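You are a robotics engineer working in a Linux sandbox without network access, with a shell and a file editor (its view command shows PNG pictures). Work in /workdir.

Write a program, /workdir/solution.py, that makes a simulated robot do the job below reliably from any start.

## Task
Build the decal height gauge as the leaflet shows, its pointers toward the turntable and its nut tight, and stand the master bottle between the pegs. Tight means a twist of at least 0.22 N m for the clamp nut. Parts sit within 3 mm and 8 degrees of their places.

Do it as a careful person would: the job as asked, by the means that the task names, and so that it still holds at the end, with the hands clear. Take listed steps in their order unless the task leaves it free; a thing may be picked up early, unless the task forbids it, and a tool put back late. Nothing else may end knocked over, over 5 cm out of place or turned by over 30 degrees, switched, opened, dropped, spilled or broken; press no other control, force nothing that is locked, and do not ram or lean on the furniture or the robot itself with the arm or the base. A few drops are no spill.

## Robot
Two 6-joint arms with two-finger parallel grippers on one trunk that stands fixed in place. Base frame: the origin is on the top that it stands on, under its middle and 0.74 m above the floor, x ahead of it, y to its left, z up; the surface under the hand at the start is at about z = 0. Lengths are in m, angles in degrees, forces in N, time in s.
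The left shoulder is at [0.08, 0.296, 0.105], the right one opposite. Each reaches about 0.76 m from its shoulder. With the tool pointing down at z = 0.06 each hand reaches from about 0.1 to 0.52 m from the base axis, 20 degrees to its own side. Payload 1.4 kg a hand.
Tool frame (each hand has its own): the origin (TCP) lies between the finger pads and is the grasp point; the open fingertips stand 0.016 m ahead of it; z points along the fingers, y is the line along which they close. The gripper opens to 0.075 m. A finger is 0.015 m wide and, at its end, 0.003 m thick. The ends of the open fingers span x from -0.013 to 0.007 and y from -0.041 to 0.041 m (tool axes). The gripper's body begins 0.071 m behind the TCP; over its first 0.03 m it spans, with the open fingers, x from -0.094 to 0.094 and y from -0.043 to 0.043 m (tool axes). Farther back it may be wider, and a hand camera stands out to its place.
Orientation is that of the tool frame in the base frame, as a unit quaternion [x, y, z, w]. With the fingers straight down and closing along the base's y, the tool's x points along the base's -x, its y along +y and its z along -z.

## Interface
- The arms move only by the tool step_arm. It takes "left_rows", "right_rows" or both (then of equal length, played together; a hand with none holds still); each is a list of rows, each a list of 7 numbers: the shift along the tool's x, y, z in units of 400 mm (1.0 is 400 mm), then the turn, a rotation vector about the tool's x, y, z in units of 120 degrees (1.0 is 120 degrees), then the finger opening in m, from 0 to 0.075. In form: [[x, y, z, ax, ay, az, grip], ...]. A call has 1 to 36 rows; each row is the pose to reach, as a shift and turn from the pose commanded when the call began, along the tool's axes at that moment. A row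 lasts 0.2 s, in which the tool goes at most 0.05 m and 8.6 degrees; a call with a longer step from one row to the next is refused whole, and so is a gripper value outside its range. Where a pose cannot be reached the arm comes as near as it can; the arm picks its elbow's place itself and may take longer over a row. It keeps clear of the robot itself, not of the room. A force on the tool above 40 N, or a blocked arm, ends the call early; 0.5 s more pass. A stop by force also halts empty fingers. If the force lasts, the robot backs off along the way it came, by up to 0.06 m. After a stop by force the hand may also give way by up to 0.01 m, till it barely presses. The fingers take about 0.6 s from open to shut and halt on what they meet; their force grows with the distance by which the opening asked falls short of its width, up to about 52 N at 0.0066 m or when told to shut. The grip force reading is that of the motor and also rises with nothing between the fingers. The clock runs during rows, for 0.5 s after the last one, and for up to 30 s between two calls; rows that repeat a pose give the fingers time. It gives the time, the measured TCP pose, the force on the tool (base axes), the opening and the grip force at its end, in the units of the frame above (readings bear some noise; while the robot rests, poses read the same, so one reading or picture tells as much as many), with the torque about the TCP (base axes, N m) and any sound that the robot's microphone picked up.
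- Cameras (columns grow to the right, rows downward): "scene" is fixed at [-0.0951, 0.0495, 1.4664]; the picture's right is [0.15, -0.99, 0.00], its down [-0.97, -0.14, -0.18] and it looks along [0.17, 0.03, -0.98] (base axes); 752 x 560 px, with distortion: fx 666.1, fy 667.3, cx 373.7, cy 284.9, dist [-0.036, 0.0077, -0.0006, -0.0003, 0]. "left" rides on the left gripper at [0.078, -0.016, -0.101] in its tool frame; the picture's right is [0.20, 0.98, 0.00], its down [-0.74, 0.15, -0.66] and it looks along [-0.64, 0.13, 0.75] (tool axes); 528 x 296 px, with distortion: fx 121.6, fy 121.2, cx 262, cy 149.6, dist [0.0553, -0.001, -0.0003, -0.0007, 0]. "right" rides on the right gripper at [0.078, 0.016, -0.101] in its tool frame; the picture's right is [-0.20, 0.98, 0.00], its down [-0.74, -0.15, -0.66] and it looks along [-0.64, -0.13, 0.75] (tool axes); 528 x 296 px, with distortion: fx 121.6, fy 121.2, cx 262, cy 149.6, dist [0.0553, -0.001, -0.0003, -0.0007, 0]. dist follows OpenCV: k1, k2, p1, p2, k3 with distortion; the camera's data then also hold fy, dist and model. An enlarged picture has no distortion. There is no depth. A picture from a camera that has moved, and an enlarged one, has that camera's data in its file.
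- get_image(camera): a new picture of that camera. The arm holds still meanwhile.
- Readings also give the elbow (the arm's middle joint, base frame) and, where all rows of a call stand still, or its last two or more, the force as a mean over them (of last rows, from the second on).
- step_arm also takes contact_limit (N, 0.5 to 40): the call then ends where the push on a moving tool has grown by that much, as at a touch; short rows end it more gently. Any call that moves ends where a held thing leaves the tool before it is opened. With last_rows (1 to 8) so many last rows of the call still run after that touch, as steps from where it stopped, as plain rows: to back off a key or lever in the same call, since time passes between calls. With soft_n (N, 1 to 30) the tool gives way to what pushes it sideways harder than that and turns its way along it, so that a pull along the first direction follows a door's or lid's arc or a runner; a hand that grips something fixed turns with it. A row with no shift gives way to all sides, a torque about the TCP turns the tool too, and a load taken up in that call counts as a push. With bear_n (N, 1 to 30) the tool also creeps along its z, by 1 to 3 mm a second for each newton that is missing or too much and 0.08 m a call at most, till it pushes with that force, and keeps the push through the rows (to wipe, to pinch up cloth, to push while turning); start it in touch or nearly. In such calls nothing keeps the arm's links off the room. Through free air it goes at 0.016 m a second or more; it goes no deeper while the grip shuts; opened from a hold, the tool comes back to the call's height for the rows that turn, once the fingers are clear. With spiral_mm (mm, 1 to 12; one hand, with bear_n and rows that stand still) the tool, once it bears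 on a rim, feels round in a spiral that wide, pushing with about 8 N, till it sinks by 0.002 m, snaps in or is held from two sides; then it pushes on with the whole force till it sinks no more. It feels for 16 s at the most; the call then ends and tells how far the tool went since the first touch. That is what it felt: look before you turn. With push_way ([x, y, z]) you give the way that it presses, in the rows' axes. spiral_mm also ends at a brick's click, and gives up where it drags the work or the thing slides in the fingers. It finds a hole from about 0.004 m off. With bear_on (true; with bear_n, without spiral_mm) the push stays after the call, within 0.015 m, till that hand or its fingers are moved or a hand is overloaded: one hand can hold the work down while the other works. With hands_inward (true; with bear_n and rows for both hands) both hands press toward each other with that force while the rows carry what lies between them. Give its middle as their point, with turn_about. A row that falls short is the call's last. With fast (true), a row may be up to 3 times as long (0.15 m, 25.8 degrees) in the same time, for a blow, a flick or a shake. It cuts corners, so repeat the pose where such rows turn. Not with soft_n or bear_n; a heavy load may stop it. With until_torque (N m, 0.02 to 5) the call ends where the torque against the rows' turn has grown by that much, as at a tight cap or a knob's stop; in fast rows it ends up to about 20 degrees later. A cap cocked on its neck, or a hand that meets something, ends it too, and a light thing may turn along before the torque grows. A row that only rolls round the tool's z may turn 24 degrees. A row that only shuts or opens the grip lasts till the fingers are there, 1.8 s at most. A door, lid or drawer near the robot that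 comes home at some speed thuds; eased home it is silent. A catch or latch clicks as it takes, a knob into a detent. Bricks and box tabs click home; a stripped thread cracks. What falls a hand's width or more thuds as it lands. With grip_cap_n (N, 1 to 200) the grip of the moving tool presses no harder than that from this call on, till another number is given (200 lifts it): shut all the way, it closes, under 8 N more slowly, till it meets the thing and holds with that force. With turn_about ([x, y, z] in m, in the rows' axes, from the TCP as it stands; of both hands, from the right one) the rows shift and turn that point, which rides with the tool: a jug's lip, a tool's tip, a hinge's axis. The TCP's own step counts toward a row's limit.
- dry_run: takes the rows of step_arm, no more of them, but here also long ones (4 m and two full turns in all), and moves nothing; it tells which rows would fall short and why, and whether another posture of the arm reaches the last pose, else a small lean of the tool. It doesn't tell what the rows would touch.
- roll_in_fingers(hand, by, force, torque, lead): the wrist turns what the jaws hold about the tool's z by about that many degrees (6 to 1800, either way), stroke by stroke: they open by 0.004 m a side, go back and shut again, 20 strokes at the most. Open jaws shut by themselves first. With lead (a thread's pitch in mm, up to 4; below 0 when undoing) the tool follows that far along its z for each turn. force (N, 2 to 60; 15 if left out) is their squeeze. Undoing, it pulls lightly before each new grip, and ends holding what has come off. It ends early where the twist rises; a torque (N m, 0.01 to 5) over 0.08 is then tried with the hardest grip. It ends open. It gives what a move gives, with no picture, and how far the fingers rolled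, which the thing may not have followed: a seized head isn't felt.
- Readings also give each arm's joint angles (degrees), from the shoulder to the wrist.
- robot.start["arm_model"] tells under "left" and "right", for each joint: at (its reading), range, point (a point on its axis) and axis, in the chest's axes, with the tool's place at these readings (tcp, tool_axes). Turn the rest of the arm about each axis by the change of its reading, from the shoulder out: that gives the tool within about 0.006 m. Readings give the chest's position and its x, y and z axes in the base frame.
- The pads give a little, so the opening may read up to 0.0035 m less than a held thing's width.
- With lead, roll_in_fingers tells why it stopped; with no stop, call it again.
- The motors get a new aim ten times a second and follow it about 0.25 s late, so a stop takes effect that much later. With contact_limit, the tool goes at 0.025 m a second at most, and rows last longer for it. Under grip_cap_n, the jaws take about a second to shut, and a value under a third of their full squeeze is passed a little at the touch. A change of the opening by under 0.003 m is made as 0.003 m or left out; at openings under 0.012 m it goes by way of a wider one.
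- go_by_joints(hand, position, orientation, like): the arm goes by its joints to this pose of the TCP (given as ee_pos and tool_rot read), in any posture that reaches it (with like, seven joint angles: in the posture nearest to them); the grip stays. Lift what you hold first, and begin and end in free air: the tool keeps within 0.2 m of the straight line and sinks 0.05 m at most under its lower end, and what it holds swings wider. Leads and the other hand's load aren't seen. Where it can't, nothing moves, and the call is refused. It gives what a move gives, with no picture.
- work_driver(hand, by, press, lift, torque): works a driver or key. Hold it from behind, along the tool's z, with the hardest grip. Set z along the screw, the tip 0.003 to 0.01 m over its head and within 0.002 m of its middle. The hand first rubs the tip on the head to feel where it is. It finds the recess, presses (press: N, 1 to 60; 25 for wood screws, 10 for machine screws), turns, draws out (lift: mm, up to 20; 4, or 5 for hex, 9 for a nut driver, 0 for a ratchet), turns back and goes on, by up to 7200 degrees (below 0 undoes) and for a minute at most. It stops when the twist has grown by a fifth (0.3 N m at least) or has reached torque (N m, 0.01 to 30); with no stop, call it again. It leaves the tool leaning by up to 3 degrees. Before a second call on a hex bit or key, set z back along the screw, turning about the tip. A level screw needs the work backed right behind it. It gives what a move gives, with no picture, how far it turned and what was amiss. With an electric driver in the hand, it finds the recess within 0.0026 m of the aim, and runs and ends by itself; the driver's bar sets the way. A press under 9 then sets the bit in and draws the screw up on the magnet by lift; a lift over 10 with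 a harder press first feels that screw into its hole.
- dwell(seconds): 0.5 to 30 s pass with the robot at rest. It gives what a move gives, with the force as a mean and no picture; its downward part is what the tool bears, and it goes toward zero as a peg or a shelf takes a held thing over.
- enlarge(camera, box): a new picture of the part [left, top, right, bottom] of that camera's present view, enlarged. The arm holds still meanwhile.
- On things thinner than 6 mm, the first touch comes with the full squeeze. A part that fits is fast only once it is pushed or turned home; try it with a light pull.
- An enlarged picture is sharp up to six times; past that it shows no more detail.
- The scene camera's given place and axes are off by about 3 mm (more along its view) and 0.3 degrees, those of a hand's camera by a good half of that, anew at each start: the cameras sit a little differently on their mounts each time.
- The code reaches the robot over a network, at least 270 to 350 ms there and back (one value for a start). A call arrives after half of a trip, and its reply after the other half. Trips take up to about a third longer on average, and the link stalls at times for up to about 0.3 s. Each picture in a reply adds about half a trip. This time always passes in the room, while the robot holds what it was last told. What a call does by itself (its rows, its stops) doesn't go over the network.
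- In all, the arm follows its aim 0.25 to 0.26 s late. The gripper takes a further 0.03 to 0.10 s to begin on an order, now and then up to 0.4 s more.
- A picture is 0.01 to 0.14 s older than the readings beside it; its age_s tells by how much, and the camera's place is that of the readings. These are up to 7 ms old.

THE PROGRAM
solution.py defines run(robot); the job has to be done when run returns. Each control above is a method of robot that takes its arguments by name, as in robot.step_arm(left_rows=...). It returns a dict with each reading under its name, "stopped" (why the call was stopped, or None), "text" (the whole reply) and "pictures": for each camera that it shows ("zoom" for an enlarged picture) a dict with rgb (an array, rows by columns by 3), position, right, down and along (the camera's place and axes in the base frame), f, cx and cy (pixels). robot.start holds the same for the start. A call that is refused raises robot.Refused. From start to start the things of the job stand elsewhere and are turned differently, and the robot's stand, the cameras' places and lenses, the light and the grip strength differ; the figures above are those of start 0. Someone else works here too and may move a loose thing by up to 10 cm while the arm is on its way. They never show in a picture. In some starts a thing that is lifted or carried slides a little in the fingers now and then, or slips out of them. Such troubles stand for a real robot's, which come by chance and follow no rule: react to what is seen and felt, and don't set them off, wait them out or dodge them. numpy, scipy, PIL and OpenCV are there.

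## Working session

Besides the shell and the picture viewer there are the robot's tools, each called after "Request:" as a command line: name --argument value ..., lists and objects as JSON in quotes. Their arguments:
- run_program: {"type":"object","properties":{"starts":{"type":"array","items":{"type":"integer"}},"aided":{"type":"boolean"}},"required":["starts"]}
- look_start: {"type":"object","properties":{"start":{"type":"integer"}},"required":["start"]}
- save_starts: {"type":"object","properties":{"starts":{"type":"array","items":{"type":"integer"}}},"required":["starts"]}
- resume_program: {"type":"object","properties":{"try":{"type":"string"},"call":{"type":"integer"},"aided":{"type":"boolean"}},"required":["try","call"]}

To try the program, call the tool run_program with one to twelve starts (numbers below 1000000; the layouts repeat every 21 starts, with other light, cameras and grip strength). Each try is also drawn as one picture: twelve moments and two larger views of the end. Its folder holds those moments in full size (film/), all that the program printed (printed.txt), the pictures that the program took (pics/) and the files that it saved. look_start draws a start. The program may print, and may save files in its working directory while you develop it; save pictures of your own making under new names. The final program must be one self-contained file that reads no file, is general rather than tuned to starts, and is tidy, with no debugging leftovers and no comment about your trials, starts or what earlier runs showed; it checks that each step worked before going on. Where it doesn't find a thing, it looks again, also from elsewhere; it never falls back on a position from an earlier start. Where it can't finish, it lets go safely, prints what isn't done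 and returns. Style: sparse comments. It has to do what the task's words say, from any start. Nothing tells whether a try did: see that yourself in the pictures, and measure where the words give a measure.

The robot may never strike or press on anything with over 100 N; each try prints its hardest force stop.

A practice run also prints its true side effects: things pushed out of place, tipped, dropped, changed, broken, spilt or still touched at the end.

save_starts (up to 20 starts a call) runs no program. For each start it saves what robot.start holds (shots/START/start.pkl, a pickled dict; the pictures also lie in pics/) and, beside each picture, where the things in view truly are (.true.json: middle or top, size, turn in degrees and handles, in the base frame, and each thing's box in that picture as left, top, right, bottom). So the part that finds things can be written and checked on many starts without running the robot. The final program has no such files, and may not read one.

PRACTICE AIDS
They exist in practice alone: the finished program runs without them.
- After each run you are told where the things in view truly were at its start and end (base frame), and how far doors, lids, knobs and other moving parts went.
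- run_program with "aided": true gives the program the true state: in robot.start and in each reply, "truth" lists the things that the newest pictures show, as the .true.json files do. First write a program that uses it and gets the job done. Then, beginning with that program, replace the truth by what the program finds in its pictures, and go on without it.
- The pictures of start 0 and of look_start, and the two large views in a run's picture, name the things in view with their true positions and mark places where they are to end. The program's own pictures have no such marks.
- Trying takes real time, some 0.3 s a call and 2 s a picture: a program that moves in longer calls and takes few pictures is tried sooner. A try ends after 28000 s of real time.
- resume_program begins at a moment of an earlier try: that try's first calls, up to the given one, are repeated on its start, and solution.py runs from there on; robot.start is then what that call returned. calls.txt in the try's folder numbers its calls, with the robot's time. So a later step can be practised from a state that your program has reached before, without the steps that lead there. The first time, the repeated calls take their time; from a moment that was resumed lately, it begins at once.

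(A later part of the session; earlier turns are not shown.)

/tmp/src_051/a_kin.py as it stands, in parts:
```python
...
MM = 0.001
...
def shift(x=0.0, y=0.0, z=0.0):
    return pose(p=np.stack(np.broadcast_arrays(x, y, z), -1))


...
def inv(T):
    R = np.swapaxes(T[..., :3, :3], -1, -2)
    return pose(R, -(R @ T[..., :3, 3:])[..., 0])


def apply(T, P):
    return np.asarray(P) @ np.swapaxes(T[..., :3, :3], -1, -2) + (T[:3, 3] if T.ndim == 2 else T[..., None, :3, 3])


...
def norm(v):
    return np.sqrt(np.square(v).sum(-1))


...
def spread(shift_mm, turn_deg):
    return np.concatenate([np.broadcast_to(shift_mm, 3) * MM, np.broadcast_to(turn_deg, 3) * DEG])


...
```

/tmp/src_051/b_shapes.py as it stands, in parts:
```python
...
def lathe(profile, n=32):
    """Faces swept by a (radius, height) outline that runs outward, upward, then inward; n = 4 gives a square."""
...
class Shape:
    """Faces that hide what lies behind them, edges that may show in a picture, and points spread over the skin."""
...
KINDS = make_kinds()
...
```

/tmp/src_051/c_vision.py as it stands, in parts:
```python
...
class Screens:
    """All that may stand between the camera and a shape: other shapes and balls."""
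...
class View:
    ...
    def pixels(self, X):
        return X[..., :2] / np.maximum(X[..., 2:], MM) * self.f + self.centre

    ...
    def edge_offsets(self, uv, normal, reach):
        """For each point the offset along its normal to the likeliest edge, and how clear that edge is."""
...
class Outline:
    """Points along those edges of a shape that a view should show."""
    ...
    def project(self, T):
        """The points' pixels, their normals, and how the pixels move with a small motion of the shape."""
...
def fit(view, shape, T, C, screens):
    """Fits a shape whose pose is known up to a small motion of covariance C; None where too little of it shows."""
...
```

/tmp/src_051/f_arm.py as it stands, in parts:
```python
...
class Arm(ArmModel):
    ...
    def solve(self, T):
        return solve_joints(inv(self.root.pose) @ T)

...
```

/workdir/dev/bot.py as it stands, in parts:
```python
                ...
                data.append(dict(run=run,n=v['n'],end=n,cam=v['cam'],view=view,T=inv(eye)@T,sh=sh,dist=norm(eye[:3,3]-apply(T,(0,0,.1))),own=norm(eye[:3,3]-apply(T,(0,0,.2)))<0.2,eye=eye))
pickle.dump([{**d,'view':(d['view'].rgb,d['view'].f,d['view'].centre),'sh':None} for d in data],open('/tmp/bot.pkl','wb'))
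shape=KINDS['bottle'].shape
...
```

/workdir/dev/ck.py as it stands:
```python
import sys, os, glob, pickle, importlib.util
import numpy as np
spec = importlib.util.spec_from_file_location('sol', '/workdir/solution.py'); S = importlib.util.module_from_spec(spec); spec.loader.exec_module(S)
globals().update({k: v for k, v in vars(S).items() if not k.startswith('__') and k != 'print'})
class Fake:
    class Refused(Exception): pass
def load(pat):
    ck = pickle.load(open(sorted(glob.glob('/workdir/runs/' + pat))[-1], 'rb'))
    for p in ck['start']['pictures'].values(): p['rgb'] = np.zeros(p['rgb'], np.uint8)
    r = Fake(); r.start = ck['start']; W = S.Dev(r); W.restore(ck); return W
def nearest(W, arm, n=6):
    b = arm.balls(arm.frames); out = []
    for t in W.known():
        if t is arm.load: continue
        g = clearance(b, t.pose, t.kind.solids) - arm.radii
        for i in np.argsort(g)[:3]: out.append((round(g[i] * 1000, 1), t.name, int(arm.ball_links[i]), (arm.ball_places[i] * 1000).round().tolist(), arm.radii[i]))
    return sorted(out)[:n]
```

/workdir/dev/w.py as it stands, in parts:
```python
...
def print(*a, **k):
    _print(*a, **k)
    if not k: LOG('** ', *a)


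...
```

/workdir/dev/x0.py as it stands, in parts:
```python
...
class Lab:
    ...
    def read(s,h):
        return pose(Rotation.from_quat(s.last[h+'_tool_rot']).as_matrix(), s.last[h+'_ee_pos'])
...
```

```bash
cd /workdir/dev; python - <<'E'
s=open('bot.py').read()
s=s[:s.index("pickle.dump([{")]
s+='''
OLD=np.array([(31.5, 0), (33.3, 3), (35.6, 40), (37.65,80), (39.7, 120), (40.6, 148), (39.3, 160), (35.3, 168),(31, 171.7), (26, 174.3), (16.6, 178.3), (16.6, 207.5)])
def make(p): return Shape(lathe([(0,0)]+[tuple(x) for x in p]+[(0,p[-1][1])],40))
prof=OLD.copy(); K=len(prof)
keys=sorted({(d['run'],d['end']) for d in data}); N=2*K+1+2*len(keys)
off=np.zeros((len(keys),2)); bias=0.0
def obs(d,shape,T,reach):
    o=Outline(d['view'],shape,T,Screens(d['sh'],np.zeros((0,3)),np.zeros(0)))
    if len(o.P)<10: return None
    uv,nm,F=o.project(T); t,c=d['view'].edge_offsets(uv,nm,reach)
    return o,uv,nm,F,t,c
for it in range(4):
    shape=make(prof); H=np.zeros((N,N)); g=np.zeros(N)
    for d in data:
        j=keys.index((d['run'],d['end'])); T=d['T']@shift(*off[j]*MM); reach=max(2.5,(2.5 if it<2 else 1.6)*MM*d['view'].f/d['dist'])
        r=obs(d,shape,T,reach)
        if r is None: continue
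        o,uv,nm,F,t,c=r; J=(nm[:,None]@F)[:,0]*MM
        rz=np.c_[norm(o.P[:,:2]),o.P[:,2]]*1000; a,b=prof[:-1],prof[1:]
        u=np.clip(((rz[:,None]-a)*(b-a)).sum(2)/((b-a)**2).sum(1),0,1); k=norm(a+u[...,None]*(b-a)-rz[:,None]).argmin(1); u=u[np.arange(len(k)),k]
        rad=o.P[:,:2]/norm(o.P[:,:2])[:,None]; jr=(J[:,:2]*rad).sum(1); jz=J[:,2]
        A=np.zeros((len(t),N+2)); i=np.arange(len(t))
        A[i,k]+=jr*(1-u); A[i,k+1]+=jr*u; A[i,K+k]+=jz*(1-u); A[i,K+k+1]+=jz*u
        mid=d['view'].pixels(apply(T,o.P*[0,0,0.9]+[0,0,0.01])); s=np.sign(((uv-mid)*nm).sum(1))
        A[:,2*K]=s*(o.P[:,2]<0.172)*(o.P[:,2]>0.03); A[:,2*K+1+2*j:2*K+3+2*j]=J[:,:2]; A[:,N:]=nm
        t=t-bias*A[:,2*K]
        w=c*o.weight*min(1,60/len(t))/0.5**2/(1+(t/(0.5*reach))**2)**2
        h=A.T@(A*w[:,None]); q=A.T@(w*t); h[N:,N:]+=np.eye(2)/(0.2**2+(0.4*MM*d['view'].f/d['dist'])**2)
        M=h[:N,N:]@np.linalg.inv(h[N:,N:]); H+=h[:N,:N]-M@h[N:,:N]; g+=q[:N]-M@q[N:]
    sig=np.r_[[1.0]*K,0.01,0.4,0.01,0.01,0.01,0.3,0.5,0.8,1,1,1,0.4,0.3,[0.55]*(2*len(keys))]
    x0=np.r_[(prof-OLD).T.ravel(),bias,off.ravel()]
    dx=np.linalg.solve(H+np.diag(sig**-2.0),g-x0/sig**2)
    prof=prof+dx[:2*K].reshape(2,K).T; bias+=dx[2*K]; off=off+dx[2*K+1:].reshape(-1,2)
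    print(it,np.round(prof,1).tolist(),'bias',round(bias,2),'off',off.mean(0).round(2).tolist(),off.std(0).round(2).tolist())
def test(shape):
    for sel,name in ((lambda d:d['own'],'own'),(lambda d:not d['own'] and d['cam']!='scene','watch'),(lambda d:d['cam']=='scene','scene')):
      for sg,lab in ((spread((2.5,2.5,0.3),(0.2,0.2,0)),'standing'),(spread((3,3,3),(1.5,1.5,0)),'loose')):
        E=[]
        for d in filter(sel,data):
            f=fit(d['view'],shape,d['T'],np.diag(np.square(sg)),Screens(d['sh'],np.zeros((0,3)),np.zeros(0)))
            if f is None or f.score<0.42: continue
            away=-inv(d['T'])[:2,3]; away/=norm(away); m=f.motion[:3]*1000
            E.append([m[:2]@away,away[0]*m[1]-away[1]*m[0],m[2],f.score*10])
        E=np.array(E); print(' ',name,lab,len(E),'away,side,z,score mean',E.mean(0).round(2).tolist(),'sd',E.std(0).round(2).tolist())
print('old'); test(KINDS['bottle'].shape); print('new'); test(make(prof))
pickle.dump(prof,open('/tmp/prof.pkl','wb'))
'''
open('bot2.py','w').write(s)
E
OMP_NUM_THREADS=1 PYTHONPATH=.:$PYTHONPATH python bot2.py 2>&1 | tail -40
```

```text
0 [[31.3, 0.0], [33.3, 2.3], [36.2, 40.0], [38.2, 80.0], [40.2, 120.0], [40.9, 148.3], [39.5, 160.3], [35.4, 168.5], [31.9, 171.1], [26.3, 173.4], [16.6, 178.6], [16.6, 207.4]] bias -0.44 off [0.11, 0.12] [0.37, 0.18]
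1 [[31.0, 0.0], [33.2, 1.8], [36.6, 40.0], [38.6, 80.0], [40.5, 120.0], [41.0, 148.4], [39.6, 160.8], [35.3, 169.0], [31.1, 171.6], [24.9, 173.8], [16.6, 178.8], [16.6, 207.3]] bias -0.7 off [0.12, 0.2] [0.53, 0.3]
2 [[30.5, 0.0], [33.2, 1.8], [36.8, 40.0], [38.7, 80.0], [40.6, 120.0], [41.1, 148.3], [39.6, 160.9], [35.3, 169.0], [30.1, 172.1], [24.8, 173.6], [16.6, 179.0], [16.6, 207.3]] bias -0.73 off [0.07, 0.22] [0.54, 0.34]
3 [[30.1, 0.0], [33.2, 1.8], [36.8, 40.0], [38.7, 80.0], [40.6, 120.0], [41.1, 148.3], [39.6, 161.0], [35.3, 169.0], [30.3, 171.8], [24.5, 173.8], [16.6, 179.2], [16.6, 207.3]] bias -0.75 off [0.05, 0.25] [0.55, 0.37]
old
  own standing 48 away,side,z,score mean [-1.35, 0.37, 0.02, 7.8] sd [0.87, 0.51, 0.11, 0.43]
  own loose 48 away,side,z,score mean [-2.23, 0.46, 0.05, 7.99] sd [1.17, 0.62, 0.31, 0.44]
  watch standing 48 away,side,z,score mean [0.01, 0.12, -0.04, 7.71] sd [1.81, 0.56, 0.11, 1.15]
  watch loose 48 away,side,z,score mean [-0.32, 0.08, 0.29, 7.93] sd [1.63, 0.65, 1.49, 1.12]
  scene standing 2 away,side,z,score mean [-0.28, 0.07, 0.0, 5.52] sd [0.53, 0.66, 0.01, 1.11]
  scene loose 3 away,side,z,score mean [-1.62, 0.14, 0.88, 5.22] sd [0.31, 0.12, 0.37, 1.16]
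new
  own standing 48 away,side,z,score mean [0.78, 0.49, -0.13, 7.45] sd [0.72, 0.51, 0.11, 0.54]
  own loose 48 away,side,z,score mean [0.8, 0.53, -0.63, 7.71] sd [0.81, 0.59, 0.54, 0.42]
  watch standing 46 away,side,z,score mean [1.22, 0.13, -0.06, 7.54] sd [1.47, 0.6, 0.08, 0.99]
  watch loose 48 away,side,z,score mean [1.05, -0.01, -0.66, 7.68] sd [1.08, 0.79, 1.38, 1.09]
  scene standing 4 away,side,z,score mean [-0.94, 0.16, 0.0, 5.34] sd [0.29, 0.24, 0.01, 0.96]
  scene loose 5 away,side,z,score mean [-0.75, -0.14, -0.22, 5.14] sd [0.4, 0.43, 0.27, 1.01]
```

```bash
cd /workdir/dev; python - <<'E'
s=open('bot2.py').read()
s=s.replace("0.4,0.3,[0.55]","0.4,0.001,[0.55]")
s=s.replace("(lambda d:not d['own'] and d['cam']!='scene','watch'),(lambda d:d['cam']=='scene','scene')):\n      for sg","(lambda d:not d['own'] and d['cam']!='scene' and d['end']-d['n']==6,'watch whole'),(lambda d:not d['own'] and d['cam']!='scene' and d['end']-d['n']!=6,'watch close')):\n      for sg")
s+='''
C=np.array([(31, 0), (33.2, 2.3), (36.3, 40), (40.2, 120), (40.8, 148), (39.4, 160.5), (35.3, 168.5),(30.6, 171.7), (25, 173.8), (16.6, 178.7), (16.6, 207.3)]); print('hand'); test(make(C))
'''
open('bot3.py','w').write(s)
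E
OMP_NUM_THREADS=1 PYTHONPATH=.:$PYTHONPATH python bot3.py 2>&1 | tail -40
```

```text
0 [[31.3, 0.0], [33.3, 2.5], [35.9, 40.0], [37.9, 80.0], [39.9, 120.0], [40.6, 148.2], [39.3, 160.2], [35.1, 168.3], [31.5, 171.1], [26.6, 173.4], [16.6, 178.6], [16.6, 207.4]] bias -0.0 off [0.1, 0.15] [0.37, 0.17]
1 [[31.0, 0.0], [33.3, 2.0], [36.1, 40.0], [38.1, 80.0], [40.0, 120.0], [40.6, 148.3], [39.2, 160.5], [35.0, 168.6], [30.7, 171.3], [25.1, 173.8], [16.6, 178.8], [16.6, 207.3]] bias -0.0 off [0.09, 0.24] [0.57, 0.27]
2 [[30.6, 0.0], [33.3, 1.9], [36.2, 40.0], [38.2, 80.0], [40.1, 120.0], [40.6, 148.2], [39.2, 160.7], [35.0, 168.6], [29.9, 171.6], [24.5, 173.9], [16.6, 179.0], [16.6, 207.3]] bias -0.0 off [0.01, 0.26] [0.61, 0.3]
3 [[30.2, 0.0], [33.3, 1.9], [36.3, 40.0], [38.2, 80.0], [40.1, 120.0], [40.6, 148.2], [39.2, 160.7], [35.0, 168.6], [29.9, 171.6], [24.4, 173.9], [16.6, 179.1], [16.6, 207.3]] bias -0.0 off [-0.03, 0.28] [0.62, 0.32]
old
  own standing 48 away,side,z,score mean [-1.35, 0.37, 0.02, 7.8] sd [0.87, 0.51, 0.11, 0.43]
  own loose 48 away,side,z,score mean [-2.23, 0.46, 0.05, 7.99] sd [1.17, 0.62, 0.31, 0.44]
  watch whole standing 24 away,side,z,score mean [0.71, 0.23, -0.09, 8.07] sd [1.28, 0.59, 0.08, 1.28]
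  watch whole loose 24 away,side,z,score mean [0.72, 0.18, -0.65, 8.16] sd [1.01, 0.68, 1.05, 1.33]
  watch close standing 24 away,side,z,score mean [-0.69, 0.02, 0.01, 7.35] sd [1.99, 0.5, 0.12, 0.86]
  watch close loose 24 away,side,z,score mean [-1.36, -0.03, 1.24, 7.7] sd [1.46, 0.6, 1.25, 0.79]
new
  own standing 48 away,side,z,score mean [-0.4, 0.4, 0.03, 7.8] sd [0.73, 0.49, 0.12, 0.33]
  own loose 48 away,side,z,score mean [-0.57, 0.47, 0.08, 7.85] sd [0.97, 0.58, 0.33, 0.37]
  watch whole standing 23 away,side,z,score mean [0.76, 0.31, -0.08, 7.93] sd [1.11, 0.54, 0.07, 1.13]
  watch whole loose 23 away,side,z,score mean [0.63, 0.23, -0.67, 8.06] sd [0.69, 0.78, 0.96, 1.11]
  watch close standing 24 away,side,z,score mean [0.53, 0.1, 0.11, 7.81] sd [0.94, 0.4, 0.08, 0.81]
  watch close loose 24 away,side,z,score mean [-0.07, 0.09, 0.63, 7.92] sd [0.81, 0.41, 0.54, 0.78]
hand
  own standing 48 away,side,z,score mean [-0.13, 0.42, -0.03, 8.17] sd [0.84, 0.52, 0.14, 0.36]
  own loose 48 away,side,z,score mean [-0.81, 0.5, -0.14, 8.34] sd [0.98, 0.57, 0.38, 0.41]
  watch whole standing 24 away,side,z,score mean [0.98, 0.21, -0.09, 7.98] sd [1.39, 0.61, 0.08, 1.37]
  watch whole loose 24 away,side,z,score mean [0.88, 0.16, -0.81, 8.13] sd [0.87, 0.75, 1.08, 1.34]
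  watch close standing 24 away,side,z,score mean [0.72, 0.1, 0.07, 8.02] sd [1.22, 0.41, 0.09, 0.91]
  watch close loose 24 away,side,z,score mean [-0.02, 0.08, 0.44, 8.09] sd [1.0, 0.42, 0.69, 0.86]
```

```bash
cd /workdir; ls; cat src/j_build.py; sed -n 115,145p src/b_shapes.py; cat dev/w.py
```

```text
build.py
dev
pics
runs
shots
solution.py
src
start0
from i_job import *
# ---
STUD_TOP, SQUARE_TOP = 0.206, 0.179  # Above the column's foot.
THREAD = 0.007  # Where the nut meets the thread, above its home.
HOVER = 0.004


def slip(x, z, pitch):
    """A motion between shut jaws, in the tool's frame."""
    return shift(*PAD + [x, 0, z]) @ spin(pitch, 1) @ shift(*-PAD)


def nearest_slip(motion):
    return slip(*(apply(motion, PAD) - PAD)[::2], rotvec(motion[:3, :3])[1])


SLIPS = np.array([slip(x * MM, z * MM, pitch * DEG) for x in (0, -7, 7) for z in (0, -7, 7) for pitch in range(-30, 31, 10)])


class Builder(Explorer):
    """Takes the parts to their seats."""

    def __init__(self, robot):
        super().__init__(robot)
        plate, cross, column, spindle = self.plate, self.things['cross'], self.things['column'], shift(SPINDLE * MM)
        self.seats = {'bush': Station(spindle @ shift(z=0.012), plate, 0.022),
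                      'bearing': Station(spindle @ shift(z=0.012), plate, 0.022),
                      'cross': Station(spindle @ shift(z=0.023) @ spin(45 * DEG), plate, 0.011),
                      'column': Station(shift(SOCKET * MM, 0, 0.013), plate, 0.019),
                      'bottle': Station(shift(z=0.014), cross, 0.016)}
        for name, turn in zip(PEGS, QUARTERS):
            self.seats[name] = Station(turn @ shift(PEG_CIRCLE * MM, 0, 0.003), cross, 0.011)
        z = 0.024
        for name in STACK + ['washer']:
            self.seats[name] = Station(shift(z=z), column, STUD_TOP - z, True)
            z += KINDS[name].height
        self.home, self.tight = Station(shift(z=z), column), False
        self.seats['nut'] = Station(shift(z=z + THREAD), column, STUD_TOP - z - THREAD, True)

    @staticmethod
    def tool_for(arm, T):
        """The pose of the tool that brings what it holds to T."""
        return T @ inv(arm.load.pose) @ arm.pose

    def jostle(self, station):
        """The cross turns and rocks at a touch, and the column has play in its socket."""
        cross, seat = self.things['cross'], self.seats['cross'].local
        if station.parent is cross:
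            self.turn_cross(shift(*(cross.local - seat)[:2, 3]) @ seat @ spin(yaw_of(inv(seat) @ cross.local)))
        if station.threaded:
            station.parent.loosen(spread(0, (0.3, 0.3, 0.7)))

    def track(self, view, thing, nudged=False):
        """A part that is not seen as believed may have slipped in the fingers or, the cross, turned on its spindle."""
        seen, found = super().track(view, thing, nudged), view.cache.get(thing.name)
        held = nudged and any(thing is arm.load for arm in self.arms) and view.f * thing.kind.shape.radius > 4.5
        if not found or found.share < 0.5 or not (held or thing.name == 'cross' and thing.placed):
            return seen
        spill = self.spill(view, thing.kind, thing.pose)
        if seen and spill < 0.07:
            return seen
        tries = SLIPS @ thing.local if held else self.seats['cross'].local @ spin(np.arange(-45, 45, 5) * DEG)
        screens, best, least = self.screens(view, thing), None, max(found.score - spill + 0.12, SEEN)
        for local in tries:
            sighting = self.judge(view, thing, thing.parent.pose @ local, screens, True)
            if sighting.score > least:
                fitted = local @ twist(sighting.fit.motion)
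                score = sighting.score - self.spill(view, thing.kind, thing.parent.pose @ fitted)
                if score > least:
                    best, least = fitted if held else local, score
        if best is None:
            return seen
        if held:
            thing.attach(thing.parent, nearest_slip(best @ inv(thing.local)) @ thing.local, spread((2, 0.2, 2), (0.4, 2, 0.4)), PAD)
        else:
            self.turn_cross(max(best @ QUARTERS, key=lambda local: self.pegs_show(view, local)))
        return super().track(view, thing, nudged)

    def turn_cross(self, local):
        self.things['cross'].attach(self.plate, local, spread((0.25, 0.25, 0.15), (0.2, 0.2, 3)))

    def pegs_show(self, view, local):
        """How well the pegs that are fitted bear out a turn of the cross."""
        self.turn_cross(local)
        return sum(self.judge(view, peg, peg.pose, self.screens(view, peg), True).score
                   for peg in map(self.things.get, PEGS) if peg.placed)

    def still_there(self, arm, thing, spot):
        """Looks from a hand that has come over a part whether its plan for that spot still holds."""
        was = thing.pose
        wide, close = (self.look(arm, [thing], spot, radius)[0] for radius in (0.1, 0.02 + min(thing.kind.shape.radius, 0.04)))
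        seen = wide if close is None else close
        if not seen:
            thing.refuted.append(thing.middle)
            thing.misses = 1
        return not self.catch_up() and seen and norm(apply(thing.pose @ inv(was), spot) - spot) < 0.012

    @staticmethod
    def take_hold(arm, thing, stance):
        """Closed jaws centre a part and square it up; they leave how far in it sits and its pitch as they were."""
        doubt = 1 + 6 * norm(rotvec(stance.slant[:3, :3]))
        thing.attach(arm.fingers, nearest_slip(inv(arm.fingers.pose) @ thing.pose @ stance.tool) @ inv(stance.tool),
                     spread((0.8 * doubt, 0.2, 0.8 * doubt), (0.4, doubt, 0.4)), PAD)
        thing.play, arm.load, arm.payload = spread((4, 0.3, 4), (1, 6, 1)), thing, thing.kind.weight

    def pick(self, thing, move):
        """Takes a part up; False if it turns out to be elsewhere."""
        arm, stance = move.arm, move.pick

        def grasp(height=0.0):
            return shift(z=height) @ thing.pose @ stance.tool @ stance.slant @ inv(arm.fingers.local)

        self.travel(arm, arm.solve(grasp(stance.rise)), stance.opening)
        if not self.still_there(arm, thing, apply(grasp(), PAD)):
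            return False
        ahead, arm.exit, arm.span = grasp()[:3, 2] * [1, 1, 0], grasp(stance.rise), move.grip.width
        back = shift(*ahead / (norm(ahead) + 1e-9) * max(move.grip.ahead, -0.004))
        if max(norm((T - back @ arm.exit)[:2, 3]) for T in (arm.pose, arm.aimed_pose)) > 2.5 * MM:
            arm.glide(back @ arm.exit)
        if not arm.glide(back @ grasp(HOVER)) or norm((arm.pose - arm.aimed_pose)[:3, 3]) > 0.012:
            raise Trouble(f'the hand met something over the {thing.name}')
        focus = [thing] if thing.kind.height < 0.1 else []
        if False in self.look(arm, focus, apply(grasp(), PAD), 0.012 + min(thing.kind.shape.radius, 0.04)):
            thing.misses = 1
            raise Trouble(f'the {thing.name} is no longer under the hand')
        for attempt, allowed in enumerate((1.4, 1.8, 2.5, 4.5)):
            done = arm.glide(grasp(), 0.012, free=attempt > 0, fine=attempt > 1)
            miss = inv(grasp() @ shift(*PAD)) @ arm.pose @ shift(*PAD)
            if done and norm(miss[:3, 3]) < allowed * MM and norm(rotvec(miss[:3, :3])) < 2 * DEG:
                break
        else:
            raise Trouble(f'the hand met something beside the {thing.name}')
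        before = arm.pose
        arm.set_grip(0.0)
        wedged = np.trace(stance.slant) < 3.99 and 0.5 * MM < arm.gap - arm.span < 5 * MM
        if wedged:
            arm.span, stance = (arm.span + arm.gap) / 2, stance._replace(tool=stance.tool @ stance.slant)
        if not arm.holds:
            arm.set_grip(stance.opening)
            thing.loosen(thing.play)
            raise Trouble(f'the fingers did not close on the {thing.name}')
        self.take_hold(arm, thing, stance)
        if not arm.glide(shift(z=stance.rise) @ before, 0.04) or not arm.holds:
            raise Trouble(f'the {thing.name} did not come up')
        arm.exit = None
        if wedged:
            thing.loosen(spread(1, 4))
            raise Trouble(f'the {thing.name} is held askew')
        return True

    def draw_near(self, thing, pull):
        """Shifts a part that no hand can grip where it is."""
        arm = pull.arm

        def tool(height, way=0.0):
            return shift(*thing.pose[:3, 3] + way + height * EZ) @ pull.tool @ inv(arm.fingers.local)

        self.travel(arm, arm.solve(tool(0.025)), 0.0)
        if not self.still_there(arm, thing, thing.middle):
            return
        arm.exit = tool(0.025)
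        for attempt in range(2):
            arm.glide(tool(0.009))
            self.look(arm, [thing], thing.middle, 0.04)
        arm.glide(tool(-MM), 0.012, free=False)
        arm.glide(tool(-MM, pull.way), 0.025, free=False)
        gone = (arm.pose - tool(0.0))[:3, 3] * [1, 1, 0]
        arm.exit = tool(0.025, gone)
        self.settle(thing, shift(*gone) @ thing.pose, 30)
        self.leave(arm)
        self.look_for(thing, thing.middle)

    def watch(self, arm, radius):
        """How far the column has slid in the fingers shows only from the side, to the other hand's camera."""
        column = arm.load
        view = self.glance(arm.other.camera, column.pose[:3, 3] + 0.04 * EZ, radius)
        self.track_all(view, [column])
        tries, screens = column.local @ shift(z=np.arange(7, -71, -7) * MM), self.screens(view, column)
        scores = [self.judge(view, column, arm.fingers.pose @ local, screens, True).score for local in tries]
        if max(scores) > max(scores[1] + 0.06, SEEN):
            column.attach(arm.fingers, tries[np.argmax(scores)], spread((3, 0.2, 3), (0.4, 2, 0.4)), PAD)
            self.track(view, column, True)

    def view_bottle(self, arm):
        """The hand at its cap hardly sees where the bottle's foot is; the other cameras do."""
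        views = (arm.other.camera, 0.09, 0.2), (self.scene, 0.08, 0.13), (arm.other.camera, 0.04, 0.1)
        return [self.track_all(self.glance(camera, self.seats['bottle'].at(height)[:3, 3], radius), [self.things['bottle']])[0]
                for camera, height, radius in views]

    def centre_bottle(self, arm, turn):
        """The pegs leave the bottle more play than its place allows."""
        station, bottle = self.seats['bottle'], arm.load
        for allowed in (1.0, 1.2, 1.4, 1.6):
            self.look(arm, [bottle], station.at(0.06)[:3, 3], 0.2)
            self.view_bottle(arm)
            if norm((inv(station.at(0)) @ bottle.pose)[:2, 3]) < allowed * MM:
                return
            arm.glide(self.tool_for(arm, station.at(0.005) @ turn))
            self.sink(arm, station, turn, -MM)

    def line_up(self, arm, station, turn, hover):
        """Brings the held part right over the mouth of its station."""
        thing, height = arm.load, station.depth + hover
        focus = [thing] + [station.parent] * (station.parent not in (None, self.plate))
        for attempt in range(6):
            foot = station.at(height)[:3, 3]
            size = min(thing.kind.shape.radius, 0.045) + 0.014 + 0.15 * (thing.kind.height > 0.1)
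            middle = foot + [0, 0, 0.3 * thing.kind.height * (thing.kind.height > 0.1)]
            for radius in (0.2, 0.09)[attempt > 0:] if thing.name == 'column' else ():
                self.watch(arm, radius)
            if attempt and station is self.seats['bottle']:
                self.view_bottle(arm)
            seen = self.look(arm, focus, middle, 0.11 if attempt == 0 else size)[0]
            if attempt and seen is False and station.parent:
                raise Trouble(f'the {thing.name} has shifted in the fingers')
            if thing.kind.height > 0.1 and station.parent:
                self.look(arm, focus, foot, 0.04 + thing.kind.shape.high[0])
            miss = inv(station.at(height) @ turn) @ thing.pose
            off, askew = norm(miss[:3, 3] * [1, 1, 0.3]), norm(rotvec(miss[:3, :3]))
            if attempt and off < (1.3 + 2 * (station.parent is None)) * MM and askew < 1.5 * DEG:
                return
            if attempt == 5 and station.parent and (off > 6 * MM or askew > 4 * DEG):
                raise Trouble(f'the {thing.name} does not come over its seat')
            goal = self.tool_for(arm, station.at(height) @ turn)
            if askew > 10 * DEG or norm((goal - arm.pose)[:2, 3]) > 0.035:
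                arm.glide(shift(z=0.02) @ arm.aimed_pose)
                self.travel(arm, arm.solve(shift(z=0.02) @ goal))
            if not arm.glide(goal) or not arm.holds:
                raise Trouble(f'the {thing.name} could not be lined up')

    def sink(self, arm, station, turn, height):
        """Lowers the held part to a height over its seat, working it about if it catches; tells whether it got there."""
        thing = arm.load
        for radius in (0, 2 * MM, 3.5 * MM):
            if radius:
                lightly = station.at(max(height, station.height_of(thing.pose) - 3 * MM)) @ turn
                circle = [twist([radius * math.cos(a), radius * math.sin(a), 0, 0, 0, 20 * radius * math.sin(2 * a)])
                          for a in np.arange(24) * math.pi / 10]
                arm.slide(arm.solve(self.tool_for(arm, lightly @ np.array(circle))), calm=0)
            done = arm.glide(self.tool_for(arm, station.at(height) @ turn), 0.03, free=False)
            self.jostle(station)
            if not arm.holds:
                raise Trouble(f'the {thing.name} left the fingers')
            if not done or station.height_of(thing.pose) < max(height + 2.5 * MM, (4 if station.parent else 10) * MM):
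                return done
        return not station.threaded and station.height_of(thing.pose) < 0.45 * station.depth

    def insert(self, move, turn):
        arm, station = move.arm, move.station
        end = move.place.short or -MM
        mouths = [station.depth, station.depth - STUD_TOP + SQUARE_TOP][:1 + station.threaded]
        for hover in HOVER * np.array([1, 2, 3]):
            self.line_up(arm, station, turn, hover)
            if all(self.sink(arm, station, turn, height) for height in [h - 0.006 for h in mouths if h - 0.008 > end] + [end]):
                return
            height = station.height_of(arm.load.pose)
            if station.threaded and 0.003 < height < mouths[1] - 0.008:
                # It is on the square, and binds only because the fingers hold it askew.
                arm.glide(self.tool_for(arm, station.at(height + 0.002) @ turn), 0.03, free=False)
                return
            arm.glide(shift(z=station.depth + hover + HOVER - height) @ arm.pose, 0.03, free=False)
        raise Trouble(f'the {arm.load.name} does not go home')

    def cross_error(self, arm):
        cross = self.things['cross']
        seen = self.look(arm, [cross], cross.middle, 0.065)[0]
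        return wrap(yaw_of(inv(self.seats['cross'].at(0)) @ cross.pose), math.pi / 2) if seen else 0.0

    def square_cross(self, arm):
        """Turns the cross back to its bearing by the peg that a hand still holds in it."""
        cross = self.things['cross']
        for attempt in range(5):
            error, seat = np.clip(self.cross_error(arm), -15 * DEG, 15 * DEG), self.seats['cross'].at(0)
< truncated lines 284-445 >
...other, self.source_of(other)).move_aside()
                if aside.cost < 10:
                    return other, aside
        if step.cost == math.inf:
            for other in (thing, *near):
                other.witness = self.scene.pose[:3, 3] if other.parent is None else None
            raise Trouble(f'no hand can take the {thing.name} to its seat')
        return thing, step

    def advance(self, thing):
        self.find_again(thing)
        if thing.placed:
            return
        part, step = self.next_step(thing)
        arm, pulls = step.arm, isinstance(step, Pull)
        postures = [step.angles] if pulls else np.linspace(step.pick.angles, step.place.angles, 4)
        self.park(arm.other, postures)
        arm.shunned.append(postures[0])
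        if pulls:
            return self.draw_near(part, step)
        if self.pick(part, step):
            arm.shunned[-1] = postures[-1]
            self.place(step)
        arm.shunned.pop()

    def fit_part(self, thing):
        mishap = False
        for arm in self.arms:
            arm.shunned = []
        for attempt in range(16):
            try:
                for arm in self.arms if mishap else ():
                    self.regain(arm)
                    if arm.load:
                        self.put_down(arm)
                mishap = False
                if not thing.placed:
                    self.advance(thing)
            except Trouble as trouble:
                print(trouble)
                mishap = True
            if thing.placed:
                return
        raise Defeat(f'the {thing.name} could not be fitted')
                  moved(tube(18, 8.3, -2, 32, 0, 1.2, 4), shift(SOCKET)),
                  marks=[moved(screw_head, shift(x, y, 12.6)) for x in (-98, 98) for y in (-58, 58)])
    hole = moved(lathe([(5.8, 14), (4.9, 14.01), (4.3, 13.4), (4.3, 12)], 16), shift(PEG_CIRCLE))
    spoke = [(20.2, -11, 0), (55, -11, 0), (55, 0, 0), (55, 11, 0), (20.2, 11, 0), (18.6, 13.5, 0), (16.3, 16.3, 0), (13.5, 18.6, 0)]
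    star = apply(QUARTERS, spoke).reshape(-1, 3)
    bore = star / norm(star)[:, None]
    rings = (11.4 * bore, star, star + 14 * EZ, 11.4 * bore + 14 * EZ, 10.4 * bore + 13 * EZ, 10.4 * bore + EZ, 11.4 * bore)
    cross = Shape(loft(rings)[:-2], marks=[moved(hole, T) for T in QUARTERS])
    peg = Shape(lathe([(0, 0), (3, 0), (4, 1), (4, 11), (7, 11), (7, 22.6), (4.5, 27), (0, 27)], 24))
    column = Shape(lathe([(0, 0), (6.8, 0), (8, 1.2), (8, 20)], 4), lathe([(0, 19), (15, 19), (15, 24), (0, 24)]),
                   lathe([(6, 23), (6, 177), (4, 181), (0, 181)], 4),
                   lathe([(4, 180), (4, 204.8), (2.8, 206), (0, 206)], 24))
    pointer = Shape(tube(15, 6.35, 0, 12, 0, 1.5, 4), prism([(14, -8.2), (54, -3), (64, 0), (54, 3), (14, 8.2)], 3, 9))
    nut = Shape(lathe([(4.9, 0), (9.3, 0), (9.3, 6.2), (17.7, 6.2), (17.7, 20), (4.9, 20), (4.9, 0)]))
    bottle = Shape(lathe([(0, 0), (31.5, 0), (33.3, 3), (35.6, 40), (39.7, 120), (40.6, 148), (39.3, 160), (35.3, 168),
                          (31, 171.7), (26, 174.3), (16.6, 178.3), (16.6, 207.5), (0, 207.5)], 40))
    lean = spin(-60.7 * DEG, 0)
    leaflet = Shape(moved(block(-210, 210, -308, 0, -2, 0), lean), marks=[moved(block(-191, -83, -85, -13, 0, 0.1), lean)])
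    leaflet.skin = apply(lean, [(x, y, 0) for x in (-186, -175, -165, -92) for y in range(-78, -15, 6)]) * MM
    leaflet.skin_normals = np.tile(lean[:3, 2], (len(leaflet.skin), 1))
    kinds = {
        'plate': Kind(plate, 'blue', (0, 0, 12, 80), [box(-110, 110, -70, 70, 0, 12), drum(6, 0, 34, SPINDLE),
                                      box(SOCKET - 18, SOCKET + 18, -18, 18, 0, 32)], 1),
        'leaflet': Kind(leaflet, 'blue', (-137, -24, 43, 55), [box(-210, 210, -200, -z * 151 / 269, z, z + 15) for z in range(0, 270, 15)], 1),
        'rack': Kind(Shape(block(-95, 95, -20, 20, 0, 14)), 'wood', (0, 0, 14, 50), [box(-95, 95, -20, 20, 0, 14)], 2),
        'holder': Kind(Shape(block(-40, 40, -25, 25, 0, 5), tube(20, 8.4, -2, 26, 0, 1.5, 4)), 'wood',
                       (0, 0, 12, 32), [box(-40, 40, -25, 25, 0, 6), box(-20, 20, -20, 20, 0, 26)], 2),
        'bottle': Kind(bottle, 'red', (0, 0, 130, 55), [drum(36, 0, 45), drum(40.6, 45, 168), drum(33, 168, 176), drum(16.6, 176, 208)],
                       rests=[(1, 87.1, 100, 38.6)], grips=[grip(33, 190)], floor=179, weight=3.9),
        'bush': ring('bronze', 10, 6.4, 22, 0.8, 0.8),
        'bearing': ring('steel', 22, 10.4, 11, marks=[lathe([(21, 3.85), (22, 3.85), (22, 7.15), (21, 7.15)])]),
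import os, pickle, glob, time, traceback, types
STOP = None
SHORT = 3
KN = {'bronze bush': 'bush', 'thrust bearing': 'bearing', 'turntable cross': 'cross', 'centring peg': 'peg', 'square column': 'column',
      'thick washer': 'washer', 'clamp nut': 'nut', 'master bottle': 'bottle'}
np.set_printoptions(precision=1, suppress=True, linewidth=200)


class Spy:
    k = 0

    def __init__(self, robot):
        self.r, self.start, self.Refused, self.n, self.t, self.truth = robot, robot.start, robot.Refused, 0, robot.start['time_s'], None

    def __getattr__(self, name):
        def call(**kw):
            self.n += 1
            r = getattr(self.r, name)(**kw)
            self.t = r.get('time_s', self.t)
            if r.get('pictures'): self.truth = r.get('truth'); self.k += 1
            odd = [l for l in r['text'].split('\n') if 'sound' in l.lower() or 'reach' in l or 'heard' in l]
            if r.get('stopped') or odd: LOG('  !!', name, r.get('stopped'), odd)
            return r
        return call


def LOG(*a):
    with open('log.txt', 'a') as f: print(f'{SPY.n:4d} {SPY.t:6.1f}', *a, file=f)


_print = print
def print(*a, **k):
    _print(*a, **k)
    if not k: LOG('** ', *a)


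def overlay(W, view):
    im = np.ascontiguousarray(view.rgb[..., ::-1]); eye = inv(view.camera.pose)
    for t in W.known():
        f = view.cache.get(t.name)
        if f is None: continue
        o = Outline(view, t.kind.shape, eye @ t.pose, W.screens(view, t))
        for p in view.pixels(apply(eye @ t.pose, o.P))[::2]:
            cv2.circle(im, tuple(np.round(p * 16).astype(int).tolist()), 6, (0, 255, 255) if f.score >= SEEN else (0, 0, 255), -1, cv2.LINE_AA, 4)
    return im


class Dev(Fitter):
    def twist_on(self, arm):
        r = arm.reply; n = inv(self.home.at(0)) @ arm.pose @ shift(*PAD); tw = Fitter.twist_on(arm)
        LOG(f'  nut h {self.home.height_of(self.things["nut"].pose) * 1000:.2f} pad', n[:3, 3] * 1000, f'yaw {math.atan2(n[1, 1], n[0, 1]) / DEG:.1f} gap {arm.gap * 1000:.1f} tw {tw:.2f}')
        return tw

    def clamp(self):
        self.save('clamp'); LOG('== clamp'); super().clamp()

    def build(self):
        if not SHORT: return super().build()
        if not self.plate.known:
            self.get_ready(); self.calibrate(); self.survey([self.things[name] for name in ORDER + ['leaflet']])
        for name in ORDER[:7]:
            if not self.things[name].placed: self.fit_part(self.things[name])
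        for k in range(SHORT):
            self.things['bottle'].placed = False; self.fit_part(self.things['bottle'])

    def boff(self):
        b = self.things['bottle']; m = inv(self.seats['bottle'].at(0)) @ b.pose
        return f"off {(b.pose - self.seats['bottle'].at(0))[:3, 3] * 1000} mid {(b.middle - self.seats['bottle'].at(0)[:3, 3])[:2] * 1000} tilt {b.pose[:2, 2] / DEG}"

    def view_bottle(self, arm):
        a = self.boff(); out = super().view_bottle(arm); LOG('  VB', out, a, '->', self.boff()); return out

    def check_seat(self, arm, thing, seen=()):
        try: super().check_seat(arm, thing, seen)
        finally:
            if thing.name == 'bottle':
                T = {}
                for c in ('left', 'right', 'scene'):
                    for t in SPY.get_image(camera=c).get('truth') or (): T[t['name']] = t
                tb, tc = T.get('master bottle'), T.get('turntable cross')
                LOG('  BOTTLE', thing.placed, self.boff(), 'TRUE', tb and tc and (np.array(tb['centre'][:2]) - tc['centre'][:2]) * 1000, tb and (tb['centre'], tb['tilt']), tc and tc['centre'])

    def frames(self):
        out = {'scene': self.scene, **self.things}
        for a in self.arms: out.update({a.hand + 'root': a.root, a.hand + 'cam': a.camera, a.hand + 'fing': a.fingers, a.hand: a})
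        return out

    def save(self, tag):
        F = self.frames(); names = {id(v): k for k, v in F.items()}; st = {}
        for k, f in F.items():
            d = {n: v for n, v in vars(f).items() if n not in ('belief', 'robot', 'other', 'kind', 'cached', 'camera', 'fingers', 'root', 'reply')}
            for n in ('parent', 'load'):
                if d.get(n) is not None: d[n] = names[id(d[n])]
            st[k] = d
        start = {k: v for k, v in self.first.items() if k != 'pictures'}
        start['pictures'] = {k: {**p, 'rgb': p['rgb'].shape} for k, p in self.first['pictures'].items()}
        pickle.dump(dict(st=st, tight=self.tight, x=self.belief.x, P=self.belief.P.astype(np.float64), start=start, n=SPY.n), open(f'ck_{SPY.n:04d}_{tag.replace(" ", "_")}.pkl', 'wb'))

    def restore(self, ck):
        self.tight = ck.get('tight', False); F = self.frames(); self.belief.x, self.belief.P = ck['x'], ck['P']
        for k, d in ck['st'].items():
            for n, v in d.items():
                if n in ('low', 'high', 'ball_links', 'ball_places', 'radii'): continue
                setattr(F[k], n, F[v] if n in ('parent', 'load') and v is not None else v)

    def true_pose(self, thing):
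        best = None
        for t in SPY.truth or ():
            if KN.get(t['name'], t['name']) == thing.name.rstrip(' 1234'):
                yaw = t['yaw'] * DEG; p = np.array([*t['centre'][:2], t['foot_top_z'][0]])
                if 'pointer' in thing.name: yaw += np.pi; p[:2] -= 0.0245 * np.array([np.cos(yaw), np.sin(yaw)])
                if thing.name == 'cross': yaw += np.pi / 4
                if best is None or norm(p - thing.pose[:3, 3]) < norm(best[0] - thing.pose[:3, 3]): best = p, yaw, t['tilt']
        return best

    def track_all(self, view, focus=()):
        t0 = time.process_time(); dbt = self.doubtful(); out = super().track_all(view, focus); txt = []
        txt += [f'{t.name} DROPPED' for t in dbt if not t.known] + [f'{t.name} sure' for t in dbt if t.known and t.witness is None]
        for t in self.known():
            f = view.cache.get(t.name)
            if f is not None and (t in focus or t is self.plate or (f.score < SEEN and f.share > 0.5)):
                tp = self.true_pose(t); e = ''
                if tp is not None and t in focus: e = f' e={(t.pose[:3, 3] - tp[0]) * 1000}' + (f'y{wrap(yaw_of(t.pose) - tp[1], 2 * np.pi / t.kind.folds) / DEG:.1f}' if t.kind.folds else '') + f't{tp[2]:.0f}'
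                txt.append(f'{t.name} {f.score:.2f}/{f.share:.1f}{e}')
        fs = [view.cache[s].score for s in FINGERS.values() if view.cache.get(s)]
        LOG(f'    see {view.camera.name} z{view.f / view.camera.focal[0]:.1f}', '; '.join(txt), f'fing {np.round(fs, 2).tolist()}' if fs else '', f'{time.process_time() - t0:.1f}s')
        with open('views.pkl', 'ab') as f: pickle.dump(dict(n=SPY.n, k=SPY.k, cam=view.camera.name, f=view.f, centre=view.centre, eye=view.camera.pose, poses={t.name: t.pose for t in self.known()}, truth=SPY.truth, arms=[(a.fingers.pose, a.gap) for a in self.arms]), f)
        os.makedirs('ov', exist_ok=True); cv2.imwrite(f'ov/{SPY.n:04d}.jpg', overlay(self, view), [1, 88])
        return out

    def find(self, view, thing, *a):
        ok = super().find(view, thing, *a)
        if ok: LOG('    found', thing.name, thing.pose[:3, 3] * 1000, f'up {thing.pose[2, 2]:.1f} score {ok:.2f}')
        return ok

    def fit_part(self, thing):
        self.save(thing.name); LOG('==', thing.name)
        if thing.name == STOP: raise Trouble('dev stop')
        return super().fit_part(thing)

    def pick(self, thing, move):
        LOG(f' pick {thing.name} {move.arm.hand} grip {thing.kind.grips.index(move.grip)} tilt {math.acos(-(thing.pose @ move.pick.tool)[2, 2]) / DEG:.0f} slant {norm(rotvec(move.pick.slant[:3, :3])) / DEG:.0f} cost {move.cost:.1f} short {move.place.short * 1000:.0f}', 'relay' * (move.station.parent is None))
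        return super().pick(thing, move)

    def draw_near(self, thing, pull):
        LOG(f' pull {thing.name} {pull.arm.hand} cost {pull.cost:.1f}', pull.way * 1000); return super().draw_near(thing, pull)

    def next_step(self, thing):
        t0 = time.process_time()
        try: return super().next_step(thing)
        finally: LOG(f'  planned in {time.process_time() - t0:.1f}s')

    def take_hold(self, arm, thing, stance):
        super().take_hold(arm, thing, stance); d = thing.local @ stance.tool
        LOG(f'  held gap {arm.gap * 1000:.1f} off', (apply(d, PAD) - PAD) * 1000, rotvec(d[:3, :3]) / DEG)

    def sink(self, arm, station, turn, height):
        m = inv(station.at(0) @ turn) @ arm.load.pose; ok = super().sink(arm, station, turn, height); n = inv(station.at(0) @ turn) @ arm.load.pose
        LOG(f'  sink to {height * 1000:.1f}: from', m[:3, 3] * 1000, rotvec(m[:3, :3]) / DEG, 'got', n[:3, 3] * 1000, rotvec(n[:3, :3]) / DEG, ok, 'F', arm.reply[arm.hand + '_force'])
        return ok

    def travel(self, arm, angles, grip=None):
        t0 = time.process_time()
        super().travel(arm, angles, grip); LOG(f'  travel {arm.hand}', arm.q / DEG, f'{time.process_time() - t0:.1f}s')


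_glide = Arm.glide
def glide(self, T, speed=0.035, free=True, fine=False):
    ok = _glide(self, T, speed, free, fine); d = inv(T) @ self.pose
    if free or not self.load: LOG('   glide err', (self.pose - T)[:3, 3] * 1000, f'{norm(rotvec(d[:3, :3])) / DEG:.1f} pay {self.payload:.1f} droop', self.droop / DEG, 'F', self.reply[self.hand + '_force'])
    return ok
Arm.glide = glide


_play = Arm.play
def play(self, aims, grip=None, **o):
    q0, a0 = self.q.copy(), self.aim.copy(); ok = _play(self, aims, grip, **o)
    with open('moves.pkl', 'ab') as f: pickle.dump(dict(n=SPY.n, hand=self.hand, q0=q0, a0=a0, aims=np.array(aims), q=self.q, pay=self.payload, held=bool(self.load), ok=ok, F=self.reply[self.hand + '_force'], M=self.reply[self.hand + '_ft_torque']), f)
    return ok
Arm.play = play
def run(robot):
    global SPY
    SPY = Spy(robot); ck = None
    if os.path.exists('/workdir/resume.txt') and robot.start['time_s'] > 0:
        ck = pickle.load(open(glob.glob('/workdir/runs/' + open('/workdir/resume.txt').read().strip())[0], 'rb'))
        for p in ck['start']['pictures'].values(): p['rgb'] = np.zeros(p['rgb'], np.uint8)
        SPY.start, SPY.n = ck['start'], ck['n']
    W = Dev(SPY); W.first = SPY.start
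    if ck:
        W.restore(ck)
        for a in W.arms: a.sure = False; a.droop = np.array([0, 0.2, 0.2, 0, 0, 0]) * DEG
    try:
        W.build(); print('DONE')
    except Exception as e:
        LOG(traceback.format_exc()); print(repr(e))
    W.save('end')
    W.stand_back()
```

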